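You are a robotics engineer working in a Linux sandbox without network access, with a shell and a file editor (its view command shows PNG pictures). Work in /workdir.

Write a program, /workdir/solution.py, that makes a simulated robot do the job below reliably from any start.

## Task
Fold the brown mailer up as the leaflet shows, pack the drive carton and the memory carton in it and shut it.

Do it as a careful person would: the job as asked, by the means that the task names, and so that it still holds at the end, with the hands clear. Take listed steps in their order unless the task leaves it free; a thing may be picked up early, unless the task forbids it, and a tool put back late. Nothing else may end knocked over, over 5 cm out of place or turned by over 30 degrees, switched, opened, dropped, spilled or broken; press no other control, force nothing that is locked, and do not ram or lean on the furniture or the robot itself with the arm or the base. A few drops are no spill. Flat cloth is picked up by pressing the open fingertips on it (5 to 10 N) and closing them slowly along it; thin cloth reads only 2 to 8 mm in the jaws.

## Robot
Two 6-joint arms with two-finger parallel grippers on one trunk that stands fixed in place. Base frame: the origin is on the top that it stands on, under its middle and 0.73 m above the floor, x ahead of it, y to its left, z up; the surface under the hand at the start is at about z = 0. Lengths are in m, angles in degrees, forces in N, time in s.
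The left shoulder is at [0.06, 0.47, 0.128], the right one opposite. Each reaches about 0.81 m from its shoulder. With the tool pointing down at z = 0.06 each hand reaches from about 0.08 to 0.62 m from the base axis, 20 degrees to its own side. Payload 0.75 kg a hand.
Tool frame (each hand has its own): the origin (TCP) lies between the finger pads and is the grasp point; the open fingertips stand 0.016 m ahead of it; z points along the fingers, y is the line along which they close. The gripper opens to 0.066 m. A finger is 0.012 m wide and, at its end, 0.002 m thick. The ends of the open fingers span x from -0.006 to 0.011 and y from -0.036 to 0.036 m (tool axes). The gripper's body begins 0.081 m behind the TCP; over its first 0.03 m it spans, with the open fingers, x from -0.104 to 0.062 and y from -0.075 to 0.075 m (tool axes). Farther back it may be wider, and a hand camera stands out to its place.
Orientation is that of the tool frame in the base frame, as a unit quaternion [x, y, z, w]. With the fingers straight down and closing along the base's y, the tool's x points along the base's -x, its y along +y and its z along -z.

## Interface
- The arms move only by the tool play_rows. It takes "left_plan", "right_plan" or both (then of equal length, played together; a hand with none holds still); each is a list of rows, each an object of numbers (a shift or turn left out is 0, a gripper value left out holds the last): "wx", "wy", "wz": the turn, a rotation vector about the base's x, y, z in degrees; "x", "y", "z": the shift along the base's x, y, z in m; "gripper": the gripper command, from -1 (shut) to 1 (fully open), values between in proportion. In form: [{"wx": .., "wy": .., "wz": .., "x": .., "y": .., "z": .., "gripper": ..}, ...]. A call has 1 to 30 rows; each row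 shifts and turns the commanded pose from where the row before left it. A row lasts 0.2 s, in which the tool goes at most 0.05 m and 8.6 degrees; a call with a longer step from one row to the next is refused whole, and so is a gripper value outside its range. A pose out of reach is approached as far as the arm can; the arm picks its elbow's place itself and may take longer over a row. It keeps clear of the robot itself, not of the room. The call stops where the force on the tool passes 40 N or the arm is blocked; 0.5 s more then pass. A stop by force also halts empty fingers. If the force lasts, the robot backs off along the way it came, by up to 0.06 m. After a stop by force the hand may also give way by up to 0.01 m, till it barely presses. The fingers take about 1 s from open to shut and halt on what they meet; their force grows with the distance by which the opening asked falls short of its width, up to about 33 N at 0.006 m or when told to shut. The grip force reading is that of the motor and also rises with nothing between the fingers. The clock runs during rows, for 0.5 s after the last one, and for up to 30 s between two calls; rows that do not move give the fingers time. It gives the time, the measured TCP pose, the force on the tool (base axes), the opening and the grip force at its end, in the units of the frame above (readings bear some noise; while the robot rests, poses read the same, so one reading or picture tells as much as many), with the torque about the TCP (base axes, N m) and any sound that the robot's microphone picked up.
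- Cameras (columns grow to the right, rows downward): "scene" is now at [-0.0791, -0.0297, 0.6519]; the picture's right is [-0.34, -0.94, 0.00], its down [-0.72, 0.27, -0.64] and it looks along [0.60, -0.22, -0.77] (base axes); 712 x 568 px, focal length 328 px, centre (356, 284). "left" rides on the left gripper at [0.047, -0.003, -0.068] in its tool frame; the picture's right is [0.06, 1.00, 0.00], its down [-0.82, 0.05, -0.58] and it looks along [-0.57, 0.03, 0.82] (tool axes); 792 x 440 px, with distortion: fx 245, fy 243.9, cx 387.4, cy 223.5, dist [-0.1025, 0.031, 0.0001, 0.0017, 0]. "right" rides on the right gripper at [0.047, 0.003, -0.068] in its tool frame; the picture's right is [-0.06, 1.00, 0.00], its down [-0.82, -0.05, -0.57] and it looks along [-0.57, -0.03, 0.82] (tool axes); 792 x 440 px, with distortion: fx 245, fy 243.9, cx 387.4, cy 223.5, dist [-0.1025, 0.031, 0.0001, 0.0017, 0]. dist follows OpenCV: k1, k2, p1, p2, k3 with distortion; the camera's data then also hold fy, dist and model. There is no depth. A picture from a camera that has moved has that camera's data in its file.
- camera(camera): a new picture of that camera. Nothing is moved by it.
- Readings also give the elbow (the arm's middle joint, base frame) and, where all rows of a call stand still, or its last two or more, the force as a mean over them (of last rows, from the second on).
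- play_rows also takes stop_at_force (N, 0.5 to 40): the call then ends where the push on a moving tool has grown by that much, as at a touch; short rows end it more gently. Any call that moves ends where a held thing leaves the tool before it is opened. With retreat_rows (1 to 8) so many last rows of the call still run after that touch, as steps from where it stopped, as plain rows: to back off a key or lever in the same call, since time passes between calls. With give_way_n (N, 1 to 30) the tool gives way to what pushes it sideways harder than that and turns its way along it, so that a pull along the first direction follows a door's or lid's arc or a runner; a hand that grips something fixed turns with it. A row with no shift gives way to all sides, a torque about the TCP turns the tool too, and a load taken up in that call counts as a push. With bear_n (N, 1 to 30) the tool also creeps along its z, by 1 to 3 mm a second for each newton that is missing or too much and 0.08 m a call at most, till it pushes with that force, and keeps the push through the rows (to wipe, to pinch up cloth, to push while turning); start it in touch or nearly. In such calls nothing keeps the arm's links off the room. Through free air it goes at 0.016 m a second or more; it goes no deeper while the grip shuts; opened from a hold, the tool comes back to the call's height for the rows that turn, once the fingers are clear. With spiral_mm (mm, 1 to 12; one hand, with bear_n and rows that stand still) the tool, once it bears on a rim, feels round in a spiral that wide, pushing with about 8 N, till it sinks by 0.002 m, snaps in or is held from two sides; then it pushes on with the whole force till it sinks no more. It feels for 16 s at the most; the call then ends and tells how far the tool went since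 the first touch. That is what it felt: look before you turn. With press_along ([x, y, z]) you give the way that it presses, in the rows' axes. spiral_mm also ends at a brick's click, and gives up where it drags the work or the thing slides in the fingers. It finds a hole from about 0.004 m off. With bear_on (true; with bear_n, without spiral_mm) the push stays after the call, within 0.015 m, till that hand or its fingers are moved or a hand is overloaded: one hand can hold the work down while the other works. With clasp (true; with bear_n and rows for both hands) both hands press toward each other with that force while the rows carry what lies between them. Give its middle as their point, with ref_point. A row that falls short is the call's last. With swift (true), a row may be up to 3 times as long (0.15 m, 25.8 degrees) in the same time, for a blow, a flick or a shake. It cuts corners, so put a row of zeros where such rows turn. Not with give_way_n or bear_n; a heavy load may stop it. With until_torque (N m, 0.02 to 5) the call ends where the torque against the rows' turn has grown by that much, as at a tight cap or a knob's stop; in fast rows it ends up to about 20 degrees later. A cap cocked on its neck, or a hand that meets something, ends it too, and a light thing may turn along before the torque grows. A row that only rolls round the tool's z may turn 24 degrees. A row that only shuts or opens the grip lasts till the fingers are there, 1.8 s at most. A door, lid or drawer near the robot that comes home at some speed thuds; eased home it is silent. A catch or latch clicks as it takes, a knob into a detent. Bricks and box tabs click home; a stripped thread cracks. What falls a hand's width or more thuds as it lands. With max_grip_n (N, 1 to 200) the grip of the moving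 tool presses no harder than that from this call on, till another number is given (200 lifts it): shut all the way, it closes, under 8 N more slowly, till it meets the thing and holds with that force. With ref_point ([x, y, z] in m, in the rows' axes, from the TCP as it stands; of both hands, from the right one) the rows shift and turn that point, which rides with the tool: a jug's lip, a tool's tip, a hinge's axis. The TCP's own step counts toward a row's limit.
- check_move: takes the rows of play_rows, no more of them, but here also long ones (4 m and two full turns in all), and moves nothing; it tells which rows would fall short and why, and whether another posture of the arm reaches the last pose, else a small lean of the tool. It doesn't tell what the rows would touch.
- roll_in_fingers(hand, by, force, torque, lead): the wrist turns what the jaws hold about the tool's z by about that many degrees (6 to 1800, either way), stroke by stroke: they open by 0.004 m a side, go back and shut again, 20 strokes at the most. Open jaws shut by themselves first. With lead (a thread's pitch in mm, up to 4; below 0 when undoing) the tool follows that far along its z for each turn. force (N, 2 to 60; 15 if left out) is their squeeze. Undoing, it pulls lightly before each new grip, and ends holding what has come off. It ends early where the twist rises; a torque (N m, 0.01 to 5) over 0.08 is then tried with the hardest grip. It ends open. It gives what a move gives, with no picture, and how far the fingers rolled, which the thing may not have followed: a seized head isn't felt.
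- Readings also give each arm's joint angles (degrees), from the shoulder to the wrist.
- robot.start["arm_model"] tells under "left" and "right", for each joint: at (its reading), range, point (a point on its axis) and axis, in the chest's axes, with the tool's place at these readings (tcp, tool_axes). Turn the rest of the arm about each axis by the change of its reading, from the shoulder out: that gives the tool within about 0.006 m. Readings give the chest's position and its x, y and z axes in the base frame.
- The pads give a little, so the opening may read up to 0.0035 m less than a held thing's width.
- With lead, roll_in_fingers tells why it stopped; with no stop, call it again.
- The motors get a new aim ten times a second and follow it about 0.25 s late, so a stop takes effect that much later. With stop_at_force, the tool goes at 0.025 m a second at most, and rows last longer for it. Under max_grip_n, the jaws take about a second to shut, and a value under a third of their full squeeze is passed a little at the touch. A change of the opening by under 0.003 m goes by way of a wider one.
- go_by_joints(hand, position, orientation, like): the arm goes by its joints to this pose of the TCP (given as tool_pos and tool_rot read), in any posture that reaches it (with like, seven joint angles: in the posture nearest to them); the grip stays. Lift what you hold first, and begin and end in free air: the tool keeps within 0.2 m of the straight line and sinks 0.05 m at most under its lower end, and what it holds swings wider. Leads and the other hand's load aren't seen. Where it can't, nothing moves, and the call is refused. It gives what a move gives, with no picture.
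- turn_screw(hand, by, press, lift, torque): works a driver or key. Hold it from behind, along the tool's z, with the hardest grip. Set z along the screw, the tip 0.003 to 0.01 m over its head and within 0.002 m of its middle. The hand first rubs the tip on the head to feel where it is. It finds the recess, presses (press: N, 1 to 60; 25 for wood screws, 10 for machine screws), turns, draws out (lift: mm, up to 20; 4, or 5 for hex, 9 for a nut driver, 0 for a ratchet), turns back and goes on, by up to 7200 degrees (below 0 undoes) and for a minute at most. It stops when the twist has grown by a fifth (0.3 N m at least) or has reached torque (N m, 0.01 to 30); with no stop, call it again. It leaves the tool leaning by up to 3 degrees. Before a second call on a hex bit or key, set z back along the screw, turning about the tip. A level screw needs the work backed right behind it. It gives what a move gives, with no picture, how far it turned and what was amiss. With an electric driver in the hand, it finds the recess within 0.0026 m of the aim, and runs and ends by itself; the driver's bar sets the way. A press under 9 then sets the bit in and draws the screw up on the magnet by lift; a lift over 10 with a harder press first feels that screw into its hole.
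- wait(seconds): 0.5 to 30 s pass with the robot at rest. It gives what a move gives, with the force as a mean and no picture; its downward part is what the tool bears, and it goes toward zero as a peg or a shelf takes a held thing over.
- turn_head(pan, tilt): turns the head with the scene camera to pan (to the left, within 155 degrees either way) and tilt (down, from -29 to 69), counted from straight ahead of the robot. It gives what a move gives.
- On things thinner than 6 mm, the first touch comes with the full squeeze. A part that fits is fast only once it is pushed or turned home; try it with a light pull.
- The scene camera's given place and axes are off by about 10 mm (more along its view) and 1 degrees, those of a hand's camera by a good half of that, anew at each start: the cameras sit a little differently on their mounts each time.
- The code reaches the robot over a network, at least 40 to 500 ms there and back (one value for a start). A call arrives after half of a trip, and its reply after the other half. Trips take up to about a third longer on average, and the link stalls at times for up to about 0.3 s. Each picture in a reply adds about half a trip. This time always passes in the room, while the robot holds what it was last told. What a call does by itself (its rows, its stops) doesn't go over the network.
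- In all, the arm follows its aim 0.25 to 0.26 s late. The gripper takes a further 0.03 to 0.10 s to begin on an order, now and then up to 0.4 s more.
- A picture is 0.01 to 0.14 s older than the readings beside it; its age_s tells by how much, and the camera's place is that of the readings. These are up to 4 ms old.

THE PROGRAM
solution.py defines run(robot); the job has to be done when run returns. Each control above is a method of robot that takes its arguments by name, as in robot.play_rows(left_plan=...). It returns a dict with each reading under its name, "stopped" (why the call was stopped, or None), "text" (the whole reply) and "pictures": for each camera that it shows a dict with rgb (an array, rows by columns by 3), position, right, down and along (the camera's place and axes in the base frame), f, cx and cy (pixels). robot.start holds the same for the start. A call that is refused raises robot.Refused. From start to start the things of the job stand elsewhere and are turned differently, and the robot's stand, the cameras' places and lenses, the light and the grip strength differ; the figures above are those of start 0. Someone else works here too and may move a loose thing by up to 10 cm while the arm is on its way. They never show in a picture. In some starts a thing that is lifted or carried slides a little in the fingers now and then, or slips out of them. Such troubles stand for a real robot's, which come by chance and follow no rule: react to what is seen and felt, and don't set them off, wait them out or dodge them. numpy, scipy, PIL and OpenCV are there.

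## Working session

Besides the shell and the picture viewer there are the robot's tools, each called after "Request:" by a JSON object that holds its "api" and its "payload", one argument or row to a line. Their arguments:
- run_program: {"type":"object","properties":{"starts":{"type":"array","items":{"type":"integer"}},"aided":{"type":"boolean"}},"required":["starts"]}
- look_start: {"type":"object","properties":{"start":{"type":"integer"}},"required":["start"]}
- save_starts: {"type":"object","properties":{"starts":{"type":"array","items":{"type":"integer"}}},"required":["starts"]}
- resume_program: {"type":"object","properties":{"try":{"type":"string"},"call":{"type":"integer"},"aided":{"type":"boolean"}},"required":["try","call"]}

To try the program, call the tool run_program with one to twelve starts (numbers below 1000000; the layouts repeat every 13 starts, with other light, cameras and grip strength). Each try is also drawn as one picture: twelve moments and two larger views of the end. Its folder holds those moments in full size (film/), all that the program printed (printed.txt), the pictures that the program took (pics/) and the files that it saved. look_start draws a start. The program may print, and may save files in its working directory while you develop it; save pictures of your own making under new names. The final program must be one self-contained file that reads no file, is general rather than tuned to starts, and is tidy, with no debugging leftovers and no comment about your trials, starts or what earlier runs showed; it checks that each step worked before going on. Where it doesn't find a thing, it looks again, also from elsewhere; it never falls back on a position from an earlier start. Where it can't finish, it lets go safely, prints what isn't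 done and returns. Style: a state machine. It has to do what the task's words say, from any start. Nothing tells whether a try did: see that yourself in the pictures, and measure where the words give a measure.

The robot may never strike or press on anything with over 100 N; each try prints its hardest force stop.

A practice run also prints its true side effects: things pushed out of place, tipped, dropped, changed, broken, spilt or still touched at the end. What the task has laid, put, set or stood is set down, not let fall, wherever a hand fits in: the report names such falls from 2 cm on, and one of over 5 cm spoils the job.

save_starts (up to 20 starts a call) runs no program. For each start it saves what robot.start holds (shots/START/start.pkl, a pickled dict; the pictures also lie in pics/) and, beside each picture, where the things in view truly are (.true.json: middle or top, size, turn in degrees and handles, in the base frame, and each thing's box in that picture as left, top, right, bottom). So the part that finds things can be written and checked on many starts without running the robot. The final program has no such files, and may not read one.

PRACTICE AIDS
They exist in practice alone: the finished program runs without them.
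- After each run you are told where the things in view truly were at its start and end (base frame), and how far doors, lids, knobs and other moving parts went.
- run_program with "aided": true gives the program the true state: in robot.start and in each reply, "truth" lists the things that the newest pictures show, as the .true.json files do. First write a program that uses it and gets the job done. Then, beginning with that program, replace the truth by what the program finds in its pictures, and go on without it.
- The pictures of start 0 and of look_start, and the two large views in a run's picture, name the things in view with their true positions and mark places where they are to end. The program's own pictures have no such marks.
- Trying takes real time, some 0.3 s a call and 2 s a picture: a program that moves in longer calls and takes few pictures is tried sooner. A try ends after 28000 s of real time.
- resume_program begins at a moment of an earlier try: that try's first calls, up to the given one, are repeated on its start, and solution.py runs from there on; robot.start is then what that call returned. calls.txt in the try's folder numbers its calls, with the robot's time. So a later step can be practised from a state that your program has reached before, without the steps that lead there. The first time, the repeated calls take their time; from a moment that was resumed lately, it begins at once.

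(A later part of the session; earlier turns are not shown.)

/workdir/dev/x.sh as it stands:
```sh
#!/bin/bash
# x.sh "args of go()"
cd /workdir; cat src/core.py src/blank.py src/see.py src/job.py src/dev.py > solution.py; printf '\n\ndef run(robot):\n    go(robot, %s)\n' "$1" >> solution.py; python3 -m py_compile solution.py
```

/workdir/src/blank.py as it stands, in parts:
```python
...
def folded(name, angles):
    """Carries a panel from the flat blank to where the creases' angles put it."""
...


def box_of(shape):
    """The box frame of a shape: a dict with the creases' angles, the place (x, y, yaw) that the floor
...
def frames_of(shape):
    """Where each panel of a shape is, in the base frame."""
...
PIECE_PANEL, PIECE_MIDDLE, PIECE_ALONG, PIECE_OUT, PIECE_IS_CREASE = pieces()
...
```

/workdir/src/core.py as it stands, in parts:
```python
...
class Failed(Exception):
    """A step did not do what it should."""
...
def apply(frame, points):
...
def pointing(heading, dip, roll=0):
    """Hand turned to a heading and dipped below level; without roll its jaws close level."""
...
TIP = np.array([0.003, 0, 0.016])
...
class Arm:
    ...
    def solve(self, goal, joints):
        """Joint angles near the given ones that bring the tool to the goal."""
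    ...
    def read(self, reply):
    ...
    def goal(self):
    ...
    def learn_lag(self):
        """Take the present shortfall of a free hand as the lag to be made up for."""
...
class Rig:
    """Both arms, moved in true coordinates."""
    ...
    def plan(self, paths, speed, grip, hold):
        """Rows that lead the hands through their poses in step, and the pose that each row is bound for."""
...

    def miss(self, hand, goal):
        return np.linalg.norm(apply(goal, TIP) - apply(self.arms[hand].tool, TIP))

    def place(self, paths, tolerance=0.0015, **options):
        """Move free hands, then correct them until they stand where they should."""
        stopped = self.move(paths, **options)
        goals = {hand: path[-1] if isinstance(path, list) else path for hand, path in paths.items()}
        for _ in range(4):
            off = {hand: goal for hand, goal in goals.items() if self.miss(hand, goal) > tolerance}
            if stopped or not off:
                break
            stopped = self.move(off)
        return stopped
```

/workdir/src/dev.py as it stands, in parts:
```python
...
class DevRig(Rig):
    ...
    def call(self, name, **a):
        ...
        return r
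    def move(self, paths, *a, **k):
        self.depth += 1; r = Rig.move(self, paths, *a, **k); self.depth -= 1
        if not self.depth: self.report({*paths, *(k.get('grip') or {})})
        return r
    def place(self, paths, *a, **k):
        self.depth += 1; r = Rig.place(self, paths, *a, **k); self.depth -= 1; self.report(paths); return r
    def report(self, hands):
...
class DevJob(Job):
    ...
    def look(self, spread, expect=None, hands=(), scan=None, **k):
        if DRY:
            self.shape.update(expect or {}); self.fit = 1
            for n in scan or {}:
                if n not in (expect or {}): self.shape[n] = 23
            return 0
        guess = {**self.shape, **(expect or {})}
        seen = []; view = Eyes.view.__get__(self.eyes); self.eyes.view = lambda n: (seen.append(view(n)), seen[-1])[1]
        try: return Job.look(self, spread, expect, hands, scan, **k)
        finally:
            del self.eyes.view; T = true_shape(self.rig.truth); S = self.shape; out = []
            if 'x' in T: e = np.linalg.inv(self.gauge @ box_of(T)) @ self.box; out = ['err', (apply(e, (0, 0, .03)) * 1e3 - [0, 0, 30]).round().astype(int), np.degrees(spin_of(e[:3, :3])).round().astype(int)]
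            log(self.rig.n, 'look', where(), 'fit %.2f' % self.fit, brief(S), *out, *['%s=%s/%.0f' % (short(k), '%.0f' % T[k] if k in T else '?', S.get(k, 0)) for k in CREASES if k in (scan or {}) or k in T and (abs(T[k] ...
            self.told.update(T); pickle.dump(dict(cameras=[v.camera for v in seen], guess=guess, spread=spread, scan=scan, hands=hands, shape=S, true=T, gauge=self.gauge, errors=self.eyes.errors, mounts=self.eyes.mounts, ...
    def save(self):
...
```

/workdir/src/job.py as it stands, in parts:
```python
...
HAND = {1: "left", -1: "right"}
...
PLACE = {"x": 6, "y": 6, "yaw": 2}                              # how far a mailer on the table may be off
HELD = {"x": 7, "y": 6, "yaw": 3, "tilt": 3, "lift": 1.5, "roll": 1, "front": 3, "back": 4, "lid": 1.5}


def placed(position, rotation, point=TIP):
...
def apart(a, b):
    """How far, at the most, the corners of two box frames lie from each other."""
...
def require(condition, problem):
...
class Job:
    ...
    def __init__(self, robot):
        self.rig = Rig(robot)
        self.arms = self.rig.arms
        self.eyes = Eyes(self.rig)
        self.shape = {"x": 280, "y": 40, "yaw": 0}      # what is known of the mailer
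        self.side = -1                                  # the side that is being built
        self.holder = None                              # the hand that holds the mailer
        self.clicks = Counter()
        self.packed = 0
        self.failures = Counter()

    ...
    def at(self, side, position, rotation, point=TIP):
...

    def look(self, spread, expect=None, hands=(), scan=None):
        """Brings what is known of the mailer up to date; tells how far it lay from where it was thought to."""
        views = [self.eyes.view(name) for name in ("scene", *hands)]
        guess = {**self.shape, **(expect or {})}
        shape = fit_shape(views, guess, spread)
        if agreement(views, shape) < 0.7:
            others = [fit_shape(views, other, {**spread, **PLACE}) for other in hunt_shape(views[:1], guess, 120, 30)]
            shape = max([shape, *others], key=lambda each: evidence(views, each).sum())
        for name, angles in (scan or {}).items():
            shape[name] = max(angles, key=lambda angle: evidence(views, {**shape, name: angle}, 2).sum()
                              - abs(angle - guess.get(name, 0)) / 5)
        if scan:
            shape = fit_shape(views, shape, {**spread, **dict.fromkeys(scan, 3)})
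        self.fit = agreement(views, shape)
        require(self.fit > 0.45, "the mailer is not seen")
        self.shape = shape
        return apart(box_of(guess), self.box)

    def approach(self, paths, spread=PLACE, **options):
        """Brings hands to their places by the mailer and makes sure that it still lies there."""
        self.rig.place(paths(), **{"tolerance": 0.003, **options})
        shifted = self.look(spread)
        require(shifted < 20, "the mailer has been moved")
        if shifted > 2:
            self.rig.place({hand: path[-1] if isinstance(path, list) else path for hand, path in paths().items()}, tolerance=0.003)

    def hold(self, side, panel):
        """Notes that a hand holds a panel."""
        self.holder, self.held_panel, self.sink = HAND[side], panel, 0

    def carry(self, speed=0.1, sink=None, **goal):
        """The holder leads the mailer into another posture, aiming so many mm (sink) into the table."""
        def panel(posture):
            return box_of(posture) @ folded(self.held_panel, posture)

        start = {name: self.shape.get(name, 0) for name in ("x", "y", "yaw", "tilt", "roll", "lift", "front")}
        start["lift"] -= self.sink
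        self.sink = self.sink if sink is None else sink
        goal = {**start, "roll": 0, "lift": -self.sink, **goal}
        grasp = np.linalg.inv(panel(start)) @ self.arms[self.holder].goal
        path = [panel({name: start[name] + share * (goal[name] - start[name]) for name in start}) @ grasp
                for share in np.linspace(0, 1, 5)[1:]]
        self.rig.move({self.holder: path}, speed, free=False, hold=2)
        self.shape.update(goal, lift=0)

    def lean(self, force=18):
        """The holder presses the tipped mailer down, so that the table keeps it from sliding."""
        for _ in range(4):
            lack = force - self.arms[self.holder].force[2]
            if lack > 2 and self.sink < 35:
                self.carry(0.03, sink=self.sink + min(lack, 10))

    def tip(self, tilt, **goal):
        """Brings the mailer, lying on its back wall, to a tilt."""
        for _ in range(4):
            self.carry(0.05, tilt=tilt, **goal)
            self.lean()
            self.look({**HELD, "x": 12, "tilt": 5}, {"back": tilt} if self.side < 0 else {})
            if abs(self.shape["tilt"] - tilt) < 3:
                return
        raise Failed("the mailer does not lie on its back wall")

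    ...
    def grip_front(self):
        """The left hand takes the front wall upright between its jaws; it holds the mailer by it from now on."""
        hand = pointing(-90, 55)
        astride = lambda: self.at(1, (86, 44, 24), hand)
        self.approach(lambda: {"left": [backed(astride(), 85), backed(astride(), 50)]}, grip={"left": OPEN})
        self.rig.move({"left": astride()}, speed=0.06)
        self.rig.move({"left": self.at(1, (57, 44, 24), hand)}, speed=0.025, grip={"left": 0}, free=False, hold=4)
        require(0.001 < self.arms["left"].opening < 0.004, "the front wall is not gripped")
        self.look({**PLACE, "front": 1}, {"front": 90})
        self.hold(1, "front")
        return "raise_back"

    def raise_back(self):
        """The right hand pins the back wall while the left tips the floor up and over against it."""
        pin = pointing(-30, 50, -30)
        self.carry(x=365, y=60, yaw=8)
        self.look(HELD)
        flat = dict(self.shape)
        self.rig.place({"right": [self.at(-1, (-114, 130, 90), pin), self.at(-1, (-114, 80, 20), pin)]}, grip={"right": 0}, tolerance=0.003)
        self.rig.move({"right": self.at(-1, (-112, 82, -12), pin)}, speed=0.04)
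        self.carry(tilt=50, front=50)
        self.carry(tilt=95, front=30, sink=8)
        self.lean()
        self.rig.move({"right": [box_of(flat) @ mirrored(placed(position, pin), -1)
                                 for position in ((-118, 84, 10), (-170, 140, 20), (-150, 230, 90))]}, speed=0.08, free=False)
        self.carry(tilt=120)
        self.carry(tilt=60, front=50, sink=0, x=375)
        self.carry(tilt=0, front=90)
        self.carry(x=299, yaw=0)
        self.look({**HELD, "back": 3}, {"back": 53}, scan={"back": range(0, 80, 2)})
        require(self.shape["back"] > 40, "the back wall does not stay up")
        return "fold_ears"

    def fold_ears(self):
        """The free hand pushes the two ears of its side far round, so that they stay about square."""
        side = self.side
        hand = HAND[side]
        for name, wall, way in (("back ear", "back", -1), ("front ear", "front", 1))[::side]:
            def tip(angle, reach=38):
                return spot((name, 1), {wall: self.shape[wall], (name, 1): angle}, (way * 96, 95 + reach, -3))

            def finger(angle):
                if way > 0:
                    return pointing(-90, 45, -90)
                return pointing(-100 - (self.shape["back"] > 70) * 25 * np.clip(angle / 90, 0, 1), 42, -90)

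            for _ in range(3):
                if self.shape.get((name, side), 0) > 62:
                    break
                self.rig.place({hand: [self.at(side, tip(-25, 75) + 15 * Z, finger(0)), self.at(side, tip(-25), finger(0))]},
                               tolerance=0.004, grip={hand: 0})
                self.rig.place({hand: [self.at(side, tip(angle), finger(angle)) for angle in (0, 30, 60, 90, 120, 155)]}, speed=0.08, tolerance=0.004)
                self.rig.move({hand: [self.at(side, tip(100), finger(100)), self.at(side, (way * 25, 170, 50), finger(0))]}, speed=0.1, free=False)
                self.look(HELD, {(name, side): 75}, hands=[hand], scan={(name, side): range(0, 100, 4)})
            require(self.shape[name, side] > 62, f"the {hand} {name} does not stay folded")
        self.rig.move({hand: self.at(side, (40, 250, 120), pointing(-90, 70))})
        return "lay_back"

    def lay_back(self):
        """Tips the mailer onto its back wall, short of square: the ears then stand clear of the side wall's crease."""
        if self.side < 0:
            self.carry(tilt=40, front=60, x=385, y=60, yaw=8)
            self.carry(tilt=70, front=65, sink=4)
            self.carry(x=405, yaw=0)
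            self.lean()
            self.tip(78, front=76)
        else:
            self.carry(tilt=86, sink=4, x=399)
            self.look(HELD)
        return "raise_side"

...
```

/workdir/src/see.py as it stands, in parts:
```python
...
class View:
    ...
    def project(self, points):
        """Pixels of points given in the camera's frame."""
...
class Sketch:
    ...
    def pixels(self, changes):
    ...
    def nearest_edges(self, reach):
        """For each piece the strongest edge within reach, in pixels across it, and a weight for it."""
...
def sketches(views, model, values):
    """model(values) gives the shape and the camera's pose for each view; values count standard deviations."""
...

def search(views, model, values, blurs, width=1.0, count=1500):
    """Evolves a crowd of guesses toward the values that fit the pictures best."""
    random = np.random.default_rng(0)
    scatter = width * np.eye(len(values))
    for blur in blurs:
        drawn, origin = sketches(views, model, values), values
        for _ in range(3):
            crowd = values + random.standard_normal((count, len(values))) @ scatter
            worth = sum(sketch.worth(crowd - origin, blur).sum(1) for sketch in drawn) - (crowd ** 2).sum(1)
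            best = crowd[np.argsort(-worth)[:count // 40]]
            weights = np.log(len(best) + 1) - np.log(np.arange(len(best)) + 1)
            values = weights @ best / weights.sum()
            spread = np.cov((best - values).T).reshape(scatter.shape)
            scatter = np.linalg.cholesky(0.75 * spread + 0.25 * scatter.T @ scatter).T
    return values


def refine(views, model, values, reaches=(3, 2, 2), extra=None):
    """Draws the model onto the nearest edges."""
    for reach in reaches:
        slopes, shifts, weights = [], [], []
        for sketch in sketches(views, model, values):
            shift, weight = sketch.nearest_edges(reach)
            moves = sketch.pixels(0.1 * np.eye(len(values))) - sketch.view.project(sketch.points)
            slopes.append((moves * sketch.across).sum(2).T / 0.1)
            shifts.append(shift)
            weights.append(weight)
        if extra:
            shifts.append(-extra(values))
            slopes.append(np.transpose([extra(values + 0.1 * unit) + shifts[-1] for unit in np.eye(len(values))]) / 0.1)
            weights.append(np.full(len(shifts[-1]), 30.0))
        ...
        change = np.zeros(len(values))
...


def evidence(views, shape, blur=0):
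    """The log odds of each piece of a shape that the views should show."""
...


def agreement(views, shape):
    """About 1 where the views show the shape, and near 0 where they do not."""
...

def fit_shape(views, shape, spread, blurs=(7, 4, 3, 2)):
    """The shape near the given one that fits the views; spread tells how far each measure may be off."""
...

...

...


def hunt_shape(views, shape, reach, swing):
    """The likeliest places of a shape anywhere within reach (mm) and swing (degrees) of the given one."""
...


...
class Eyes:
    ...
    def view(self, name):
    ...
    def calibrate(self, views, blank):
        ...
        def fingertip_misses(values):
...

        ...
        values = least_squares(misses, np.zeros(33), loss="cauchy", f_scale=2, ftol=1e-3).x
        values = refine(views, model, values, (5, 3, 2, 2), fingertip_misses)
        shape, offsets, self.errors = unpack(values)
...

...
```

```bash
cd /workdir; python3 dev/m.py - 3 2 s1:220,130,470,340 s15:220,130,470,340 s-12:220,130,470,340; python3 - <<'E'
from PIL import Image
import glob
a=Image.open('/workdir/pics/a.png'); fs=sorted(glob.glob('/workdir/runs/081_start8/pics/*right.png'))[-2:]
W=Image.new('RGB',(1584,a.height+440)); W.paste(a,(0,0))
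for j,f in enumerate(fs): W.paste(Image.open(f),(792*j,a.height))
W.save('/workdir/pics/a.png')
E
grep -rhoE "stopped in row.{0,400}" runs/0[2-6]*/log.txt | grep -i command | head -2; grep -rhoE ".{60}the commanded.{0,200}" runs/*/printed.txt runs/*/log.txt | head -3
```

```text
(1500, 420)
stopped in row 5 (right hand): the force on the tool passed its limit at 40 N (the readings are from after the stop); the commanded pose is now the measured one []
stopped in row 3 (right hand): the force on the tool passed its limit at 40 N (the readings are from after the stop); the commanded pose is now the measured one []
d its limit at 44 N (the readings are from after the stop); the commanded pose is now the measured one 
d its limit at 40 N (the readings are from after the stop); the commanded pose is now the measured one []
d its limit at 40 N (the readings are from after the stop); the commanded pose is now the measured one []
```

View /workdir/pics/a.png

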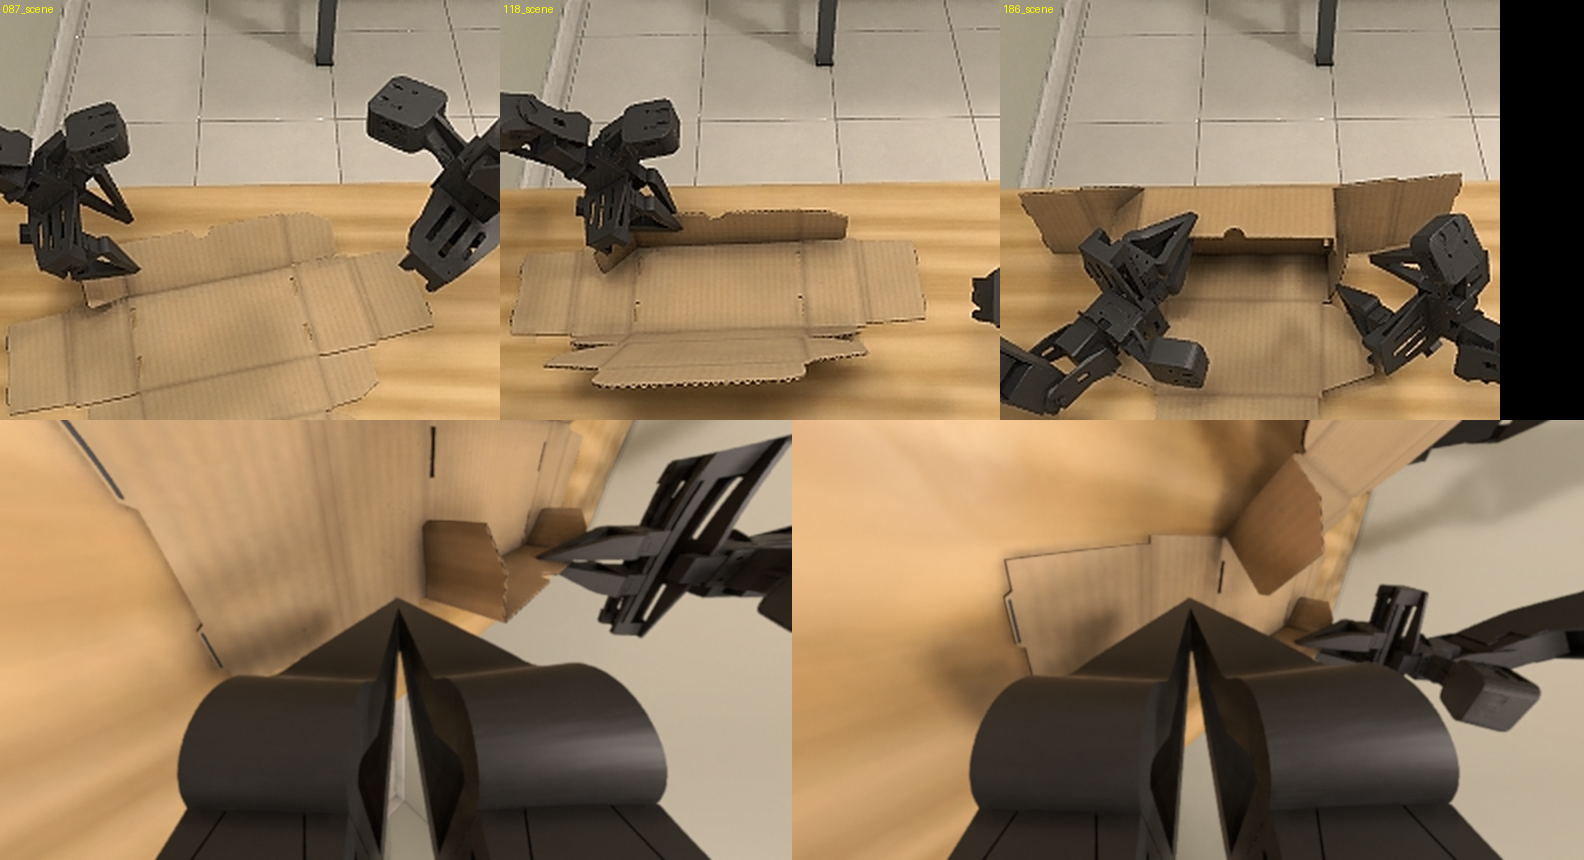

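```bash
cd /workdir
python3 - <<'E'
def sub(a,b,new):
    global s
    i=s.index(a); j=s.index(b,i); s=s[:i]+new+s[j:]
def rep(a,b):
    global s
    assert a in s,a
    s=s.replace(a,b)
s=open('src/core.py').read()
sub("    def move(self, paths","    def miss(",'''    def move(self, paths, speed=0.15, grip=None, free=True, hold=0, again=3, **options):
        """Leads the hands through their lists of poses; after a stop it goes on more slowly, a few times."""
        grip = grip or {}
        paths = {hand: list(path) if isinstance(path, list) else [path] for hand, path in paths.items()}
        for hand in paths:
            if free is True or hand in (free or ()):
                self.arms[hand].learn_lag()
        plans, bound = self.plan(paths, speed, grip, hold)
        for first in range(0, len(bound), 30):
            rows = {hand + "_plan": plan[first:first + 30] for hand, plan in plans.items()}
            reply = self.call("play_rows", **rows, **options)
            stopped = reply["stopped"] or ("out of reach" if "out of reach" in reply["text"] else None)
            if not stopped:
                continue
            waiting = {hand: [arm.goal] for hand, arm in self.arms.items() if hand not in paths}
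            for arm in self.arms.values():
                arm.command, arm.aim = arm.reading, arm.joints
            row = re.search(r"row (\\d+)", stopped)
            again -= 2 if "force" in stopped else 1
            if again < 0 or not row:
                raise Failed("a hand does not get where it should: " + stopped.split(" (the readings")[0])
            index = bound[min(first + int(row[1]), len(bound)) - 1]
            paths = {**waiting, **{hand: path[min(index, len(path) - 1):] for hand, path in paths.items()}}
            grip = {hand: value[min(index, len(value) - 1):] if isinstance(value, list) else value for hand, value in grip.items()}
            return self.move(paths, 0.7 * speed, grip, False, hold, again, **options)

''')
i=s.index("    def place(self")
s=s[:i]+'''    def place(self, paths, tolerance=0.0015, **options):
        """Moves free hands, then corrects them until they stand where they should."""
        self.move(paths, **options)
        goals = {hand: path[-1] if isinstance(path, list) else path for hand, path in paths.items()}
        for _ in range(3):
            off = {hand: goal for hand, goal in goals.items() if self.miss(hand, goal) > tolerance}
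            if off:
                self.move(off)
'''
open('src/core.py','w').write(s)
s=open('src/see.py').read()
rep("def search(views, model, values, blurs, width=1.0, count=1500):",'''def linearised(misfits, values):
    """The misfits at some values, and how they grow with each."""
    here = misfits(values)
    return here, np.transpose([misfits(values + 0.1 * unit) - here for unit in np.eye(len(values))]) / 0.1


def no_misfits(_):
    return np.zeros(0)


def search(views, model, values, blurs, width=1.0, misfits=no_misfits, count=1500):''')
rep("        drawn, origin = sketches(views, model, values), values\n","        drawn, origin = sketches(views, model, values), values\n        here, growth = linearised(misfits, values)\n")
rep("            best = crowd[np.argsort","            worth -= ((here + (crowd - origin) @ growth.T) ** 2).sum(1)\n            best = crowd[np.argsort")
sub("def refine(","def evidence",'''def refine(views, model, values, reaches=(3, 2, 2), misfits=no_misfits):
    """Draws the model onto the nearest edges."""
    for reach in reaches:
        slopes, shifts, weights = [], [], []
        for sketch in sketches(views, model, values):
            shift, weight = sketch.nearest_edges(reach)
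            moves = sketch.pixels(0.1 * np.eye(len(values))) - sketch.view.project(sketch.points)
            slopes.append((moves * sketch.across).sum(2).T / 0.1)
            shifts.append(shift)
            weights.append(weight)
        slopes, shifts, weights = map(np.concatenate, (slopes, shifts, weights))
        here, growth = linearised(misfits, values)
        change = np.zeros(len(values))
        for _ in range(8):
            trust = 0.5 * weights / (1 + ((shifts - slopes @ change) / (0.4 * reach)) ** 2)
            normal = slopes.T @ (trust[:, None] * slopes) + growth.T @ growth + np.eye(len(values))
            change = np.linalg.solve(normal, slopes.T @ (trust * shifts) - growth.T @ here - values)
        values = values + change
    return values


''')
sub("def fit_shape(","def hunt_shape",'''def fit_shape(views, shape, spread, doubts=no_misfits):
    """The shape near the given one that fits the views, and a score for it. Spread tells how far each
    measure may be off; doubts gives a shape's misfits with what else is known, in standard deviations."""
    def varied(values):
        return {**shape, **{name: shape.get(name, 0) + value * spread[name] for name, value in zip(spread, values)}}

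    def model(values):
        other = varied(values)
        return [(other, view.camera) for view in views]

    def misfits(values):
        return doubts(varied(values))

    start = least_squares(lambda values: np.r_[values, misfits(values)], np.zeros(len(spread)), ftol=0.01).x
    fits = [refine(views, model, values, misfits=misfits)
            for values in (start, search(views, model, start, (7, 4, 3, 2), 1.3, misfits), search(views, model, start, (3, 2), 0.7, misfits))]
    scores = [evidence(views, varied(values)).sum() - (np.r_[values, misfits(values)] ** 2).sum() for values in fits]
    return varied(fits[np.argmax(scores)]), max(scores)


''')
rep("values = refine(views, model, values, (5, 3, 2, 2), fingertip_misses)","values = refine(views, model, values, (5, 3, 2, 2), lambda values: 2.5 * fingertip_misses(values))")
open('src/see.py','w').write(s)
s=open('src/job.py').read()
sub("    def look(self","    def approach",'''    def doubts(self, shape):
        """How badly a shape goes with the table under it and with the hand that holds it."""
        frames = frames_of(shape)
        heights = np.einsum("nj,nj->n", frames[PIECE_PANEL, 2, :3], PIECE_MIDDLE) + frames[PIECE_PANEL, 2, 3]
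        misfits = [min(heights.min() - 0.0005, 0) / 0.003]
        if self.holder:
            grasp = self.grasp_of(shape)
            misfits += [*(apply(grasp, TIP) - apply(self.grasp, TIP)) / [0.005, 0.005, 0.004], *(grasp - self.grasp)[:3, 1] / 0.09]
        return np.array(misfits)

    def look(self, spread, expect=None, hands=(), scan=None):
        """Brings what is known of the mailer up to date; tells how far it lay from where it was thought to."""
        views = [self.eyes.view(name) for name in ("scene", *hands)]
        guess = {**self.shape, **(expect or {})}
        fits = [fit_shape(views, guess, spread, self.doubts)]
        if not self.holder and agreement(views, fits[0][0]) < 0.7:
            fits += [fit_shape(views, other, {**spread, **PLACE}, self.doubts) for other in hunt_shape(views[:1], guess, 120, 30)]
        shape = max(fits, key=lambda fit: fit[1])[0]
        for name, angles in (scan or {}).items():
            shape[name] = max(angles, key=lambda angle: evidence(views, {**shape, name: angle}, 2).sum()
                              - abs(angle - guess.get(name, 0)) / 5)
        if scan:
            shape = fit_shape(views, shape, {**spread, **dict.fromkeys(scan, 3)}, self.doubts)[0]
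        self.fit = agreement(views, shape)
        require(self.fit > 0.45, "the mailer is not seen")
        self.shape = shape
        return apart(box_of(guess), self.box)

''')
rep('''        self.holder, self.held_panel, self.sink = HAND[side], panel, 0
''','''        self.holder, self.held_panel, self.sink = HAND[side], panel, 0
        self.grasp = self.grasp_of(self.shape)

    def grasp_of(self, shape):
        """The holder's pose on the panel that it holds."""
        return np.linalg.inv(box_of(shape) @ folded(self.held_panel, shape)) @ self.arms[self.holder].tool
''')
rep('''        self.shape.update(goal, lift=0)
''','''        self.shape.update(goal, lift=max(goal["lift"], 0))
''')
rep('''        start["lift"] -= self.sink
''','''        start["lift"] -= max(self.sink, 0)
''')
rep("def lean(self, force=18):","def lean(self, force=15):"); rep("lack > 2 and self.sink < 35","lack > 2 and self.sink < 22"); rep("min(lack, 10))","min(lack, 7))")
rep('''self.look({**HELD, "x": 12, "tilt": 5}, {"back": tilt} if self.side < 0 else {})''','''self.look(TIPPED, {"back": tilt} if self.side < 0 else {})''')
rep('''"front": 3, "back": 4, "lid": 1.5}
''','''"front": 3, "back": 4, "lid": 1.5}
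TIPPED = {**HELD, "x": 18, "tilt": 9, "lift": 3, "front": 9, "back": 9}
''')
rep("hand = pointing(-90, 55)","hand = pointing(-90, 63)"); rep("(86, 44, 24)","(86, 45, 18)"); rep("(57, 44, 24)","(57, 45, 16)")
rep("self.carry(x=365, y=60, yaw=8)","self.carry(x=360, y=60, yaw=4)")
sub("            self.carry(tilt=40, front=60","        else:\n            self.carry(tilt=86",'''            self.carry(tilt=45, front=70, sink=-8, x=390, y=60, yaw=3)
            self.carry(tilt=88, front=78, sink=-10, x=410)
            self.carry(0.05, sink=6)
            self.look(TIPPED, {"back": 88})
            require(self.shape["tilt"] > 70, "the mailer does not tip onto its back wall")
            self.lean()
            self.tip(80, front=78)
''')
rep("""                self.rig.place({hand: [self.at(side, tip(-25, 75) + 15 * Z, finger(0)), self.at(side, tip(-25), finger(0))]},
                               tolerance=0.004, grip={hand: 0})""","""                behind = tip(-25) + 14 * min(way, 0) * X
                self.rig.place({hand: [self.at(side, behind + (0, 45, 20), finger(0)), self.at(side, behind + 3 * Z, finger(0))]},
                               tolerance=0.004, grip={hand: 0})""")
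rep("""        self.look(HELD)
        self.hold(-1, "floor")""","""        self.holder = None
        self.look(HELD)
        self.hold(-1, "floor")""")
open('src/job.py','w').write(s)
s=open('src/dev.py').read()
rep("self.depth += 1; r = Rig.move(self, paths, *a, **k); self.depth -= 1\n","self.depth += 1\n        try: r = Rig.move(self, paths, *a, **k)\n        finally: self.depth -= 1\n")
rep("self.depth += 1; r = Rig.place(self, paths, *a, **k); self.depth -= 1; self.report(paths); return r","self.depth += 1\n        try: Rig.place(self, paths, *a, **k)\n        finally: self.depth -= 1; self.report(paths)")
rep("pickle.dump(dict(cameras=","pickle.dump(dict(holder=self.holder and (self.held_panel, self.grasp, self.arms[self.holder].tool), cameras=")
open('src/dev.py','w').write(s)
E
dev/x.sh "until=('hand_over',)"; GAP=.025 python3 dev/dry.py;  dev/x.sh "verbose=('lay_back','roll_inner'), until=('press_tabs',)"
```

```text
12 WARN align+16 left pitch 13 gap 22 L.d405/R.d405 row 4/14
32 WARN grip_front+5 l.cam/l.fe
33 WARN grip_front+6 l.cam/l.fe
36 WARN raise_back+7 right body low 10
65 WARN roll_inner+6 right pitch 14
67 WARN roll_inner+11 gap 23 L.d405/R.rail row 9/10
68 WARN roll_inner+13 gap 13 L.d405/R.rail row 5/6
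69 WARN roll_inner+15 gap 10 L.d405/R.rail row 1/5
70 WARN roll_inner+16 gap 9 L.d405/R.rail row 7/8
71 WARN seat_tabs+3 gap 9 L.d405/R.rail row 0/5
72 WARN seat_tabs+4 gap 9 L.d405/R.rail row 0/5
73 WARN seat_tabs+6 gap 3 L.d405/R.wrist row 6/10
74 WARN seat_tabs+8 gap 9 L.d405/R.rail row 2/6
```

```bash
cd /workdir && ls && wc -l src/*.py dev/*.py dev/*.sh && cat src/core.py
```

```text
__pycache__
dev
log.txt
pics
runs
shots
solution.py
src
start0
   106 src/blank.py
   242 src/core.py
    96 src/dev.py
   564 src/job.py
   347 src/see.py
   185 src/stage.py
   155 src/stage_old.py
    21 dev/an1.py
    15 dev/cal1.py
    47 dev/cal2.py
    39 dev/cal3.py
    20 dev/col.py
    75 dev/dry.py
    18 dev/ex1.py
    78 dev/fit0.py
    18 dev/fit1.py
    21 dev/fr1.py
    17 dev/fr2.py
    26 dev/gen_cal.py
    23 dev/geo.py
   524 dev/job_v1.py
    33 dev/kin.py
    67 dev/lib0.py
    21 dev/lk.py
    23 dev/m.py
    43 dev/opt.py
    17 dev/rect.py
    15 dev/stiff.py
    25 dev/tips.py
    34 dev/vt.py
     4 dev/lg.sh
     2 dev/mk.sh
     3 dev/x.sh
  2924 total
"""Folds a flat mailer into a box, packs two cartons in it and shuts it, with two arms."""
import re
from collections import Counter, namedtuple
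from functools import lru_cache

import cv2
import numpy as np
from scipy.fft import fft2, ifft2, next_fast_len
from scipy.ndimage import map_coordinates
from scipy.optimize import least_squares
from scipy.spatial.transform import Rotation

HANDS = ("left", "right")
X, Y, Z = np.eye(3)


class Failed(Exception):
    """A step did not do what it should."""


# ---------------------------------------------------------------- poses (4 x 4 matrices)

def spin(vector):
    """Rotation matrix of a rotation vector in radians."""
    return cv2.Rodrigues(np.asarray(vector, float))[0]


def spin_of(matrix):
    return Rotation.from_matrix(matrix).as_rotvec()


def pose(position=(0, 0, 0), rotation=np.eye(3)):
    result = np.eye(4)
    result[:3, :3], result[:3, 3] = rotation, position
    return result


def turn(axis, degrees, point=(0, 0, 0)):
    """Turn about an axis through a point."""
    rotation = spin(np.radians(degrees) * np.asarray(axis, float))
    return pose(point - rotation @ point, rotation)


def apply(frame, points):
    return np.asarray(points, float) @ frame[:3, :3].T + frame[:3, 3]


def yaw_of(frame):
    return np.degrees(np.arctan2(frame[1, 0], frame[0, 0]))


def on_table(x, y, yaw):
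    return pose((x, y, 0)) @ turn(Z, yaw)


def cos_sin(degrees):
    return np.cos(np.radians(degrees)), np.sin(np.radians(degrees))


def pointing(heading, dip, roll=0):
    """Hand turned to a heading and dipped below level; without roll its jaws close level."""
    level = np.array([[0, 0, 1], [0, 1, 0], [-1, 0, 0]])
    return (turn(Z, heading) @ turn(Y, dip) @ turn(X, roll))[:3, :3] @ level


def between(a, b, share, point):
    """Pose on the way from a to b, along which the given tool point runs straight."""
    rotation = spin(share * spin_of(b[:3, :3] @ a[:3, :3].T)) @ a[:3, :3]
    return pose(apply(a, point) * (1 - share) + apply(b, point) * share - rotation @ point, rotation)


# ---------------------------------------------------------------- arms

TIP = np.array([0.003, 0, 0.016])
OPEN = 0.066


def jaws(opening):
    """The gripper command for an opening."""
    return float(np.clip(2 * opening / OPEN - 1, -1, 1))


class Arm:
    """Kinematics of one arm, with the errors of its readings and the lag of its soft joints."""
    JOINTS = [0, 1, 3, 4, 5, 6]
    FRICTION = np.radians([0.15, 0.8, 0.65, 0.25, 0.3, 0.15])

    def __init__(self, hand, start):
        model, self.hand = start["arm_model"][hand], hand
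        chest = pose(start["chest position"], np.transpose(start["chest axes"]))
        axes = np.array(model["axis"], float)[self.JOINTS] @ chest[:3, :3].T
        self.axes = axes / np.linalg.norm(axes, axis=1)[:, None]
        self.points = apply(chest, np.array(model["point"])[self.JOINTS])
        self.zero = np.radians(model["at"])[self.JOINTS]
        self.range = np.radians(model["range"])[self.JOINTS]
        self.rest = chest @ pose(model["tcp"], Rotation.from_matrix(np.transpose(model["tool_axes"])).as_matrix())
        self.offset = np.zeros(6)       # true joint angles less the read ones
        self.lag = np.zeros(6)          # read joint angles less the commanded ones, friction aside
        self.sense = np.zeros(6)        # the way each joint last turned
        self.read(start)
        self.command = self.reading
        self.aim = self.joints

    def chain(self, joints):
        """Tool pose and Jacobian."""
        frame, axes, points = np.eye(4), [], []
        for axis, point, angle in zip(self.axes, self.points, joints - self.zero):
            axes.append(frame[:3, :3] @ axis)
            points.append(apply(frame, point))
            frame = frame @ turn(axis, np.degrees(angle), point)
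        frame = frame @ self.rest
        return frame, np.c_[np.cross(axes, frame[:3, 3] - points), axes].T

    def solve(self, goal, joints):
        """Joint angles near the given ones that bring the tool to the goal."""
        for _ in range(30):
            frame, jacobian = self.chain(joints)
            error = np.r_[goal[:3, 3] - frame[:3, 3], spin_of(goal[:3, :3] @ frame[:3, :3].T)]
            if np.abs(error).max() < 2e-5:
                break
            step = np.linalg.solve(jacobian.T @ jacobian + 1e-5 * np.eye(6), jacobian.T @ error)
            joints = np.clip(joints + step / max(1, np.abs(step).max() / 0.4), *self.range.T)
        return joints

    def read(self, reply):
        hand = self.hand
        self.reading = pose(reply[hand + "_tool_pos"], Rotation.from_quat(reply[hand + "_tool_rot"]).as_matrix())
        self.read_joints = self.solve(self.reading, np.radians(reply[hand + "_joint angles"])[self.JOINTS])
        self.opening = reply[hand + "_opening"]
        self.force = np.array(reply[hand + "_wrist_force"])

    @property
    def joints(self):
        return self.read_joints + self.offset

    @property
    def tool(self):
        return self.chain(self.joints)[0]

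    @property
    def goal(self):
        return self.chain(self.aim)[0]

    def learn_lag(self):
        """Take the present shortfall of a free hand as the lag to be made up for."""
        commanded = self.solve(self.command, self.read_joints)
        self.lag = self.read_joints - commanded + self.FRICTION * self.sense
        self.aim = self.joints

    def row_to(self, goal, haste):
        """The next row of a plan: it leads the goal by the lag and the friction."""
        joints = self.solve(goal, self.aim)
        self.sense = np.clip(self.sense + np.clip((joints - self.aim) / np.radians(0.12), -haste, haste), -1, 1)
        self.aim = joints
        command = self.chain(joints - self.offset - self.lag + self.FRICTION * self.sense)[0]
        shift = command[:3, 3] - self.command[:3, 3]
        twist = np.degrees(spin_of(command[:3, :3] @ self.command[:3, :3].T))
        shift /= max(1, np.linalg.norm(shift) / 0.049)
        twist /= max(1, np.linalg.norm(twist) / 8.5)
        self.command = pose(self.command[:3, 3] + shift, spin(np.radians(twist)) @ self.command[:3, :3])
        return dict(zip(("x", "y", "z", "wx", "wy", "wz"), map(float, np.r_[shift, twist])))


class Rig:
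    """Both arms, moved in true coordinates."""

    def __init__(self, robot):
        self.robot = robot
        self.arms = {hand: Arm(hand, robot.start) for hand in HANDS}
        self.clicks = 0

    def call(self, name, **arguments):
        reply = getattr(self.robot, name)(**arguments)
        if "left_tool_pos" in reply:
            self.clicks += " ".join(re.findall(r"heard:.*", reply["text"])).count("click")
            for arm in self.arms.values():
                arm.read(reply)
        return reply

    def plan(self, paths, speed, grip, hold):
        """Rows that lead the hands through their poses in step, and the pose that each row is bound for."""
        last = {hand: self.arms[hand].goal for hand in paths}
        plans, bound = {hand: [] for hand in {*paths, *grip}}, []
        opening = {hand: self.arms[hand].opening for hand in grip}
        for index in range(max(map(len, paths.values()), default=0)):
            goals = {hand: path[min(index, len(path) - 1)] for hand, path in paths.items()}
            shift = max(np.linalg.norm(apply(goals[hand], TIP) - apply(last[hand], TIP)) for hand in paths)
            twist = max(np.linalg.norm(spin_of(goals[hand][:3, :3] @ last[hand][:3, :3].T)) for hand in paths)
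            count = int(max(shift / (0.2 * speed), np.degrees(twist) / min(6.5, 2 + 40 * speed))) + 1
            for step in range(1, count + 1):
                bound.append(index)
                for hand in paths:
                    goal = between(last[hand], goals[hand], step / count, TIP)
                    plans[hand].append(self.arms[hand].row_to(goal, haste=40 * speed))
                    if isinstance(grip.get(hand), list):
                        opening[hand] += (grip[hand][min(index, len(grip[hand]) - 1)] - opening[hand]) / (count + 1 - step)
                        plans[hand][-1]["gripper"] = jaws(opening[hand])
            last = goals
        bound += [bound[-1] if bound else 0] * max(hold, not bound)
        for hand, plan in plans.items():
            plan += [{"x": 0.0} for _ in range(len(bound) - len(plan))]
            if hand in grip and not isinstance(grip[hand], list):
                plan[0]["gripper"] = jaws(grip[hand])
        return plans, bound

    def move(self, paths, speed=0.15, grip=None, free=True, hold=0, again=3, **options):
        """Leads the hands through their lists of poses; after a stop it goes on more slowly, a few times."""
        grip = grip or {}
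        paths = {hand: list(path) if isinstance(path, list) else [path] for hand, path in paths.items()}
        for hand in paths:
            if free is True or hand in (free or ()):
                self.arms[hand].learn_lag()
        plans, bound = self.plan(paths, speed, grip, hold)
        for first in range(0, len(bound), 30):
            rows = {hand + "_plan": plan[first:first + 30] for hand, plan in plans.items()}
            reply = self.call("play_rows", **rows, **options)
            stopped = reply["stopped"] or ("out of reach" if "out of reach" in reply["text"] else None)
            if not stopped:
                continue
            waiting = {hand: [arm.goal] for hand, arm in self.arms.items() if hand not in paths}
            for arm in self.arms.values():
                arm.command, arm.aim = arm.reading, arm.joints
            row = re.search(r"row (\d+)", stopped)
            again -= 2 if "force" in stopped else 1
            if again < 0 or not row:
                raise Failed("a hand does not get where it should: " + stopped.split(" (the readings")[0])
            index = bound[min(first + int(row[1]), len(bound)) - 1]
            paths = {**waiting, **{hand: path[min(index, len(path) - 1):] for hand, path in paths.items()}}
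            grip = {hand: value[min(index, len(value) - 1):] if isinstance(value, list) else value for hand, value in grip.items()}
            return self.move(paths, 0.7 * speed, grip, False, hold, again, **options)

    def miss(self, hand, goal):
        return np.linalg.norm(apply(goal, TIP) - apply(self.arms[hand].tool, TIP))

    def place(self, paths, tolerance=0.0015, **options):
        """Moves free hands, then corrects them until they stand where they should."""
        self.move(paths, **options)
        goals = {hand: path[-1] if isinstance(path, list) else path for hand, path in paths.items()}
        for _ in range(3):
            off = {hand: goal for hand, goal in goals.items() if self.miss(hand, goal) > tolerance}
            if off:
                self.move(off)
```

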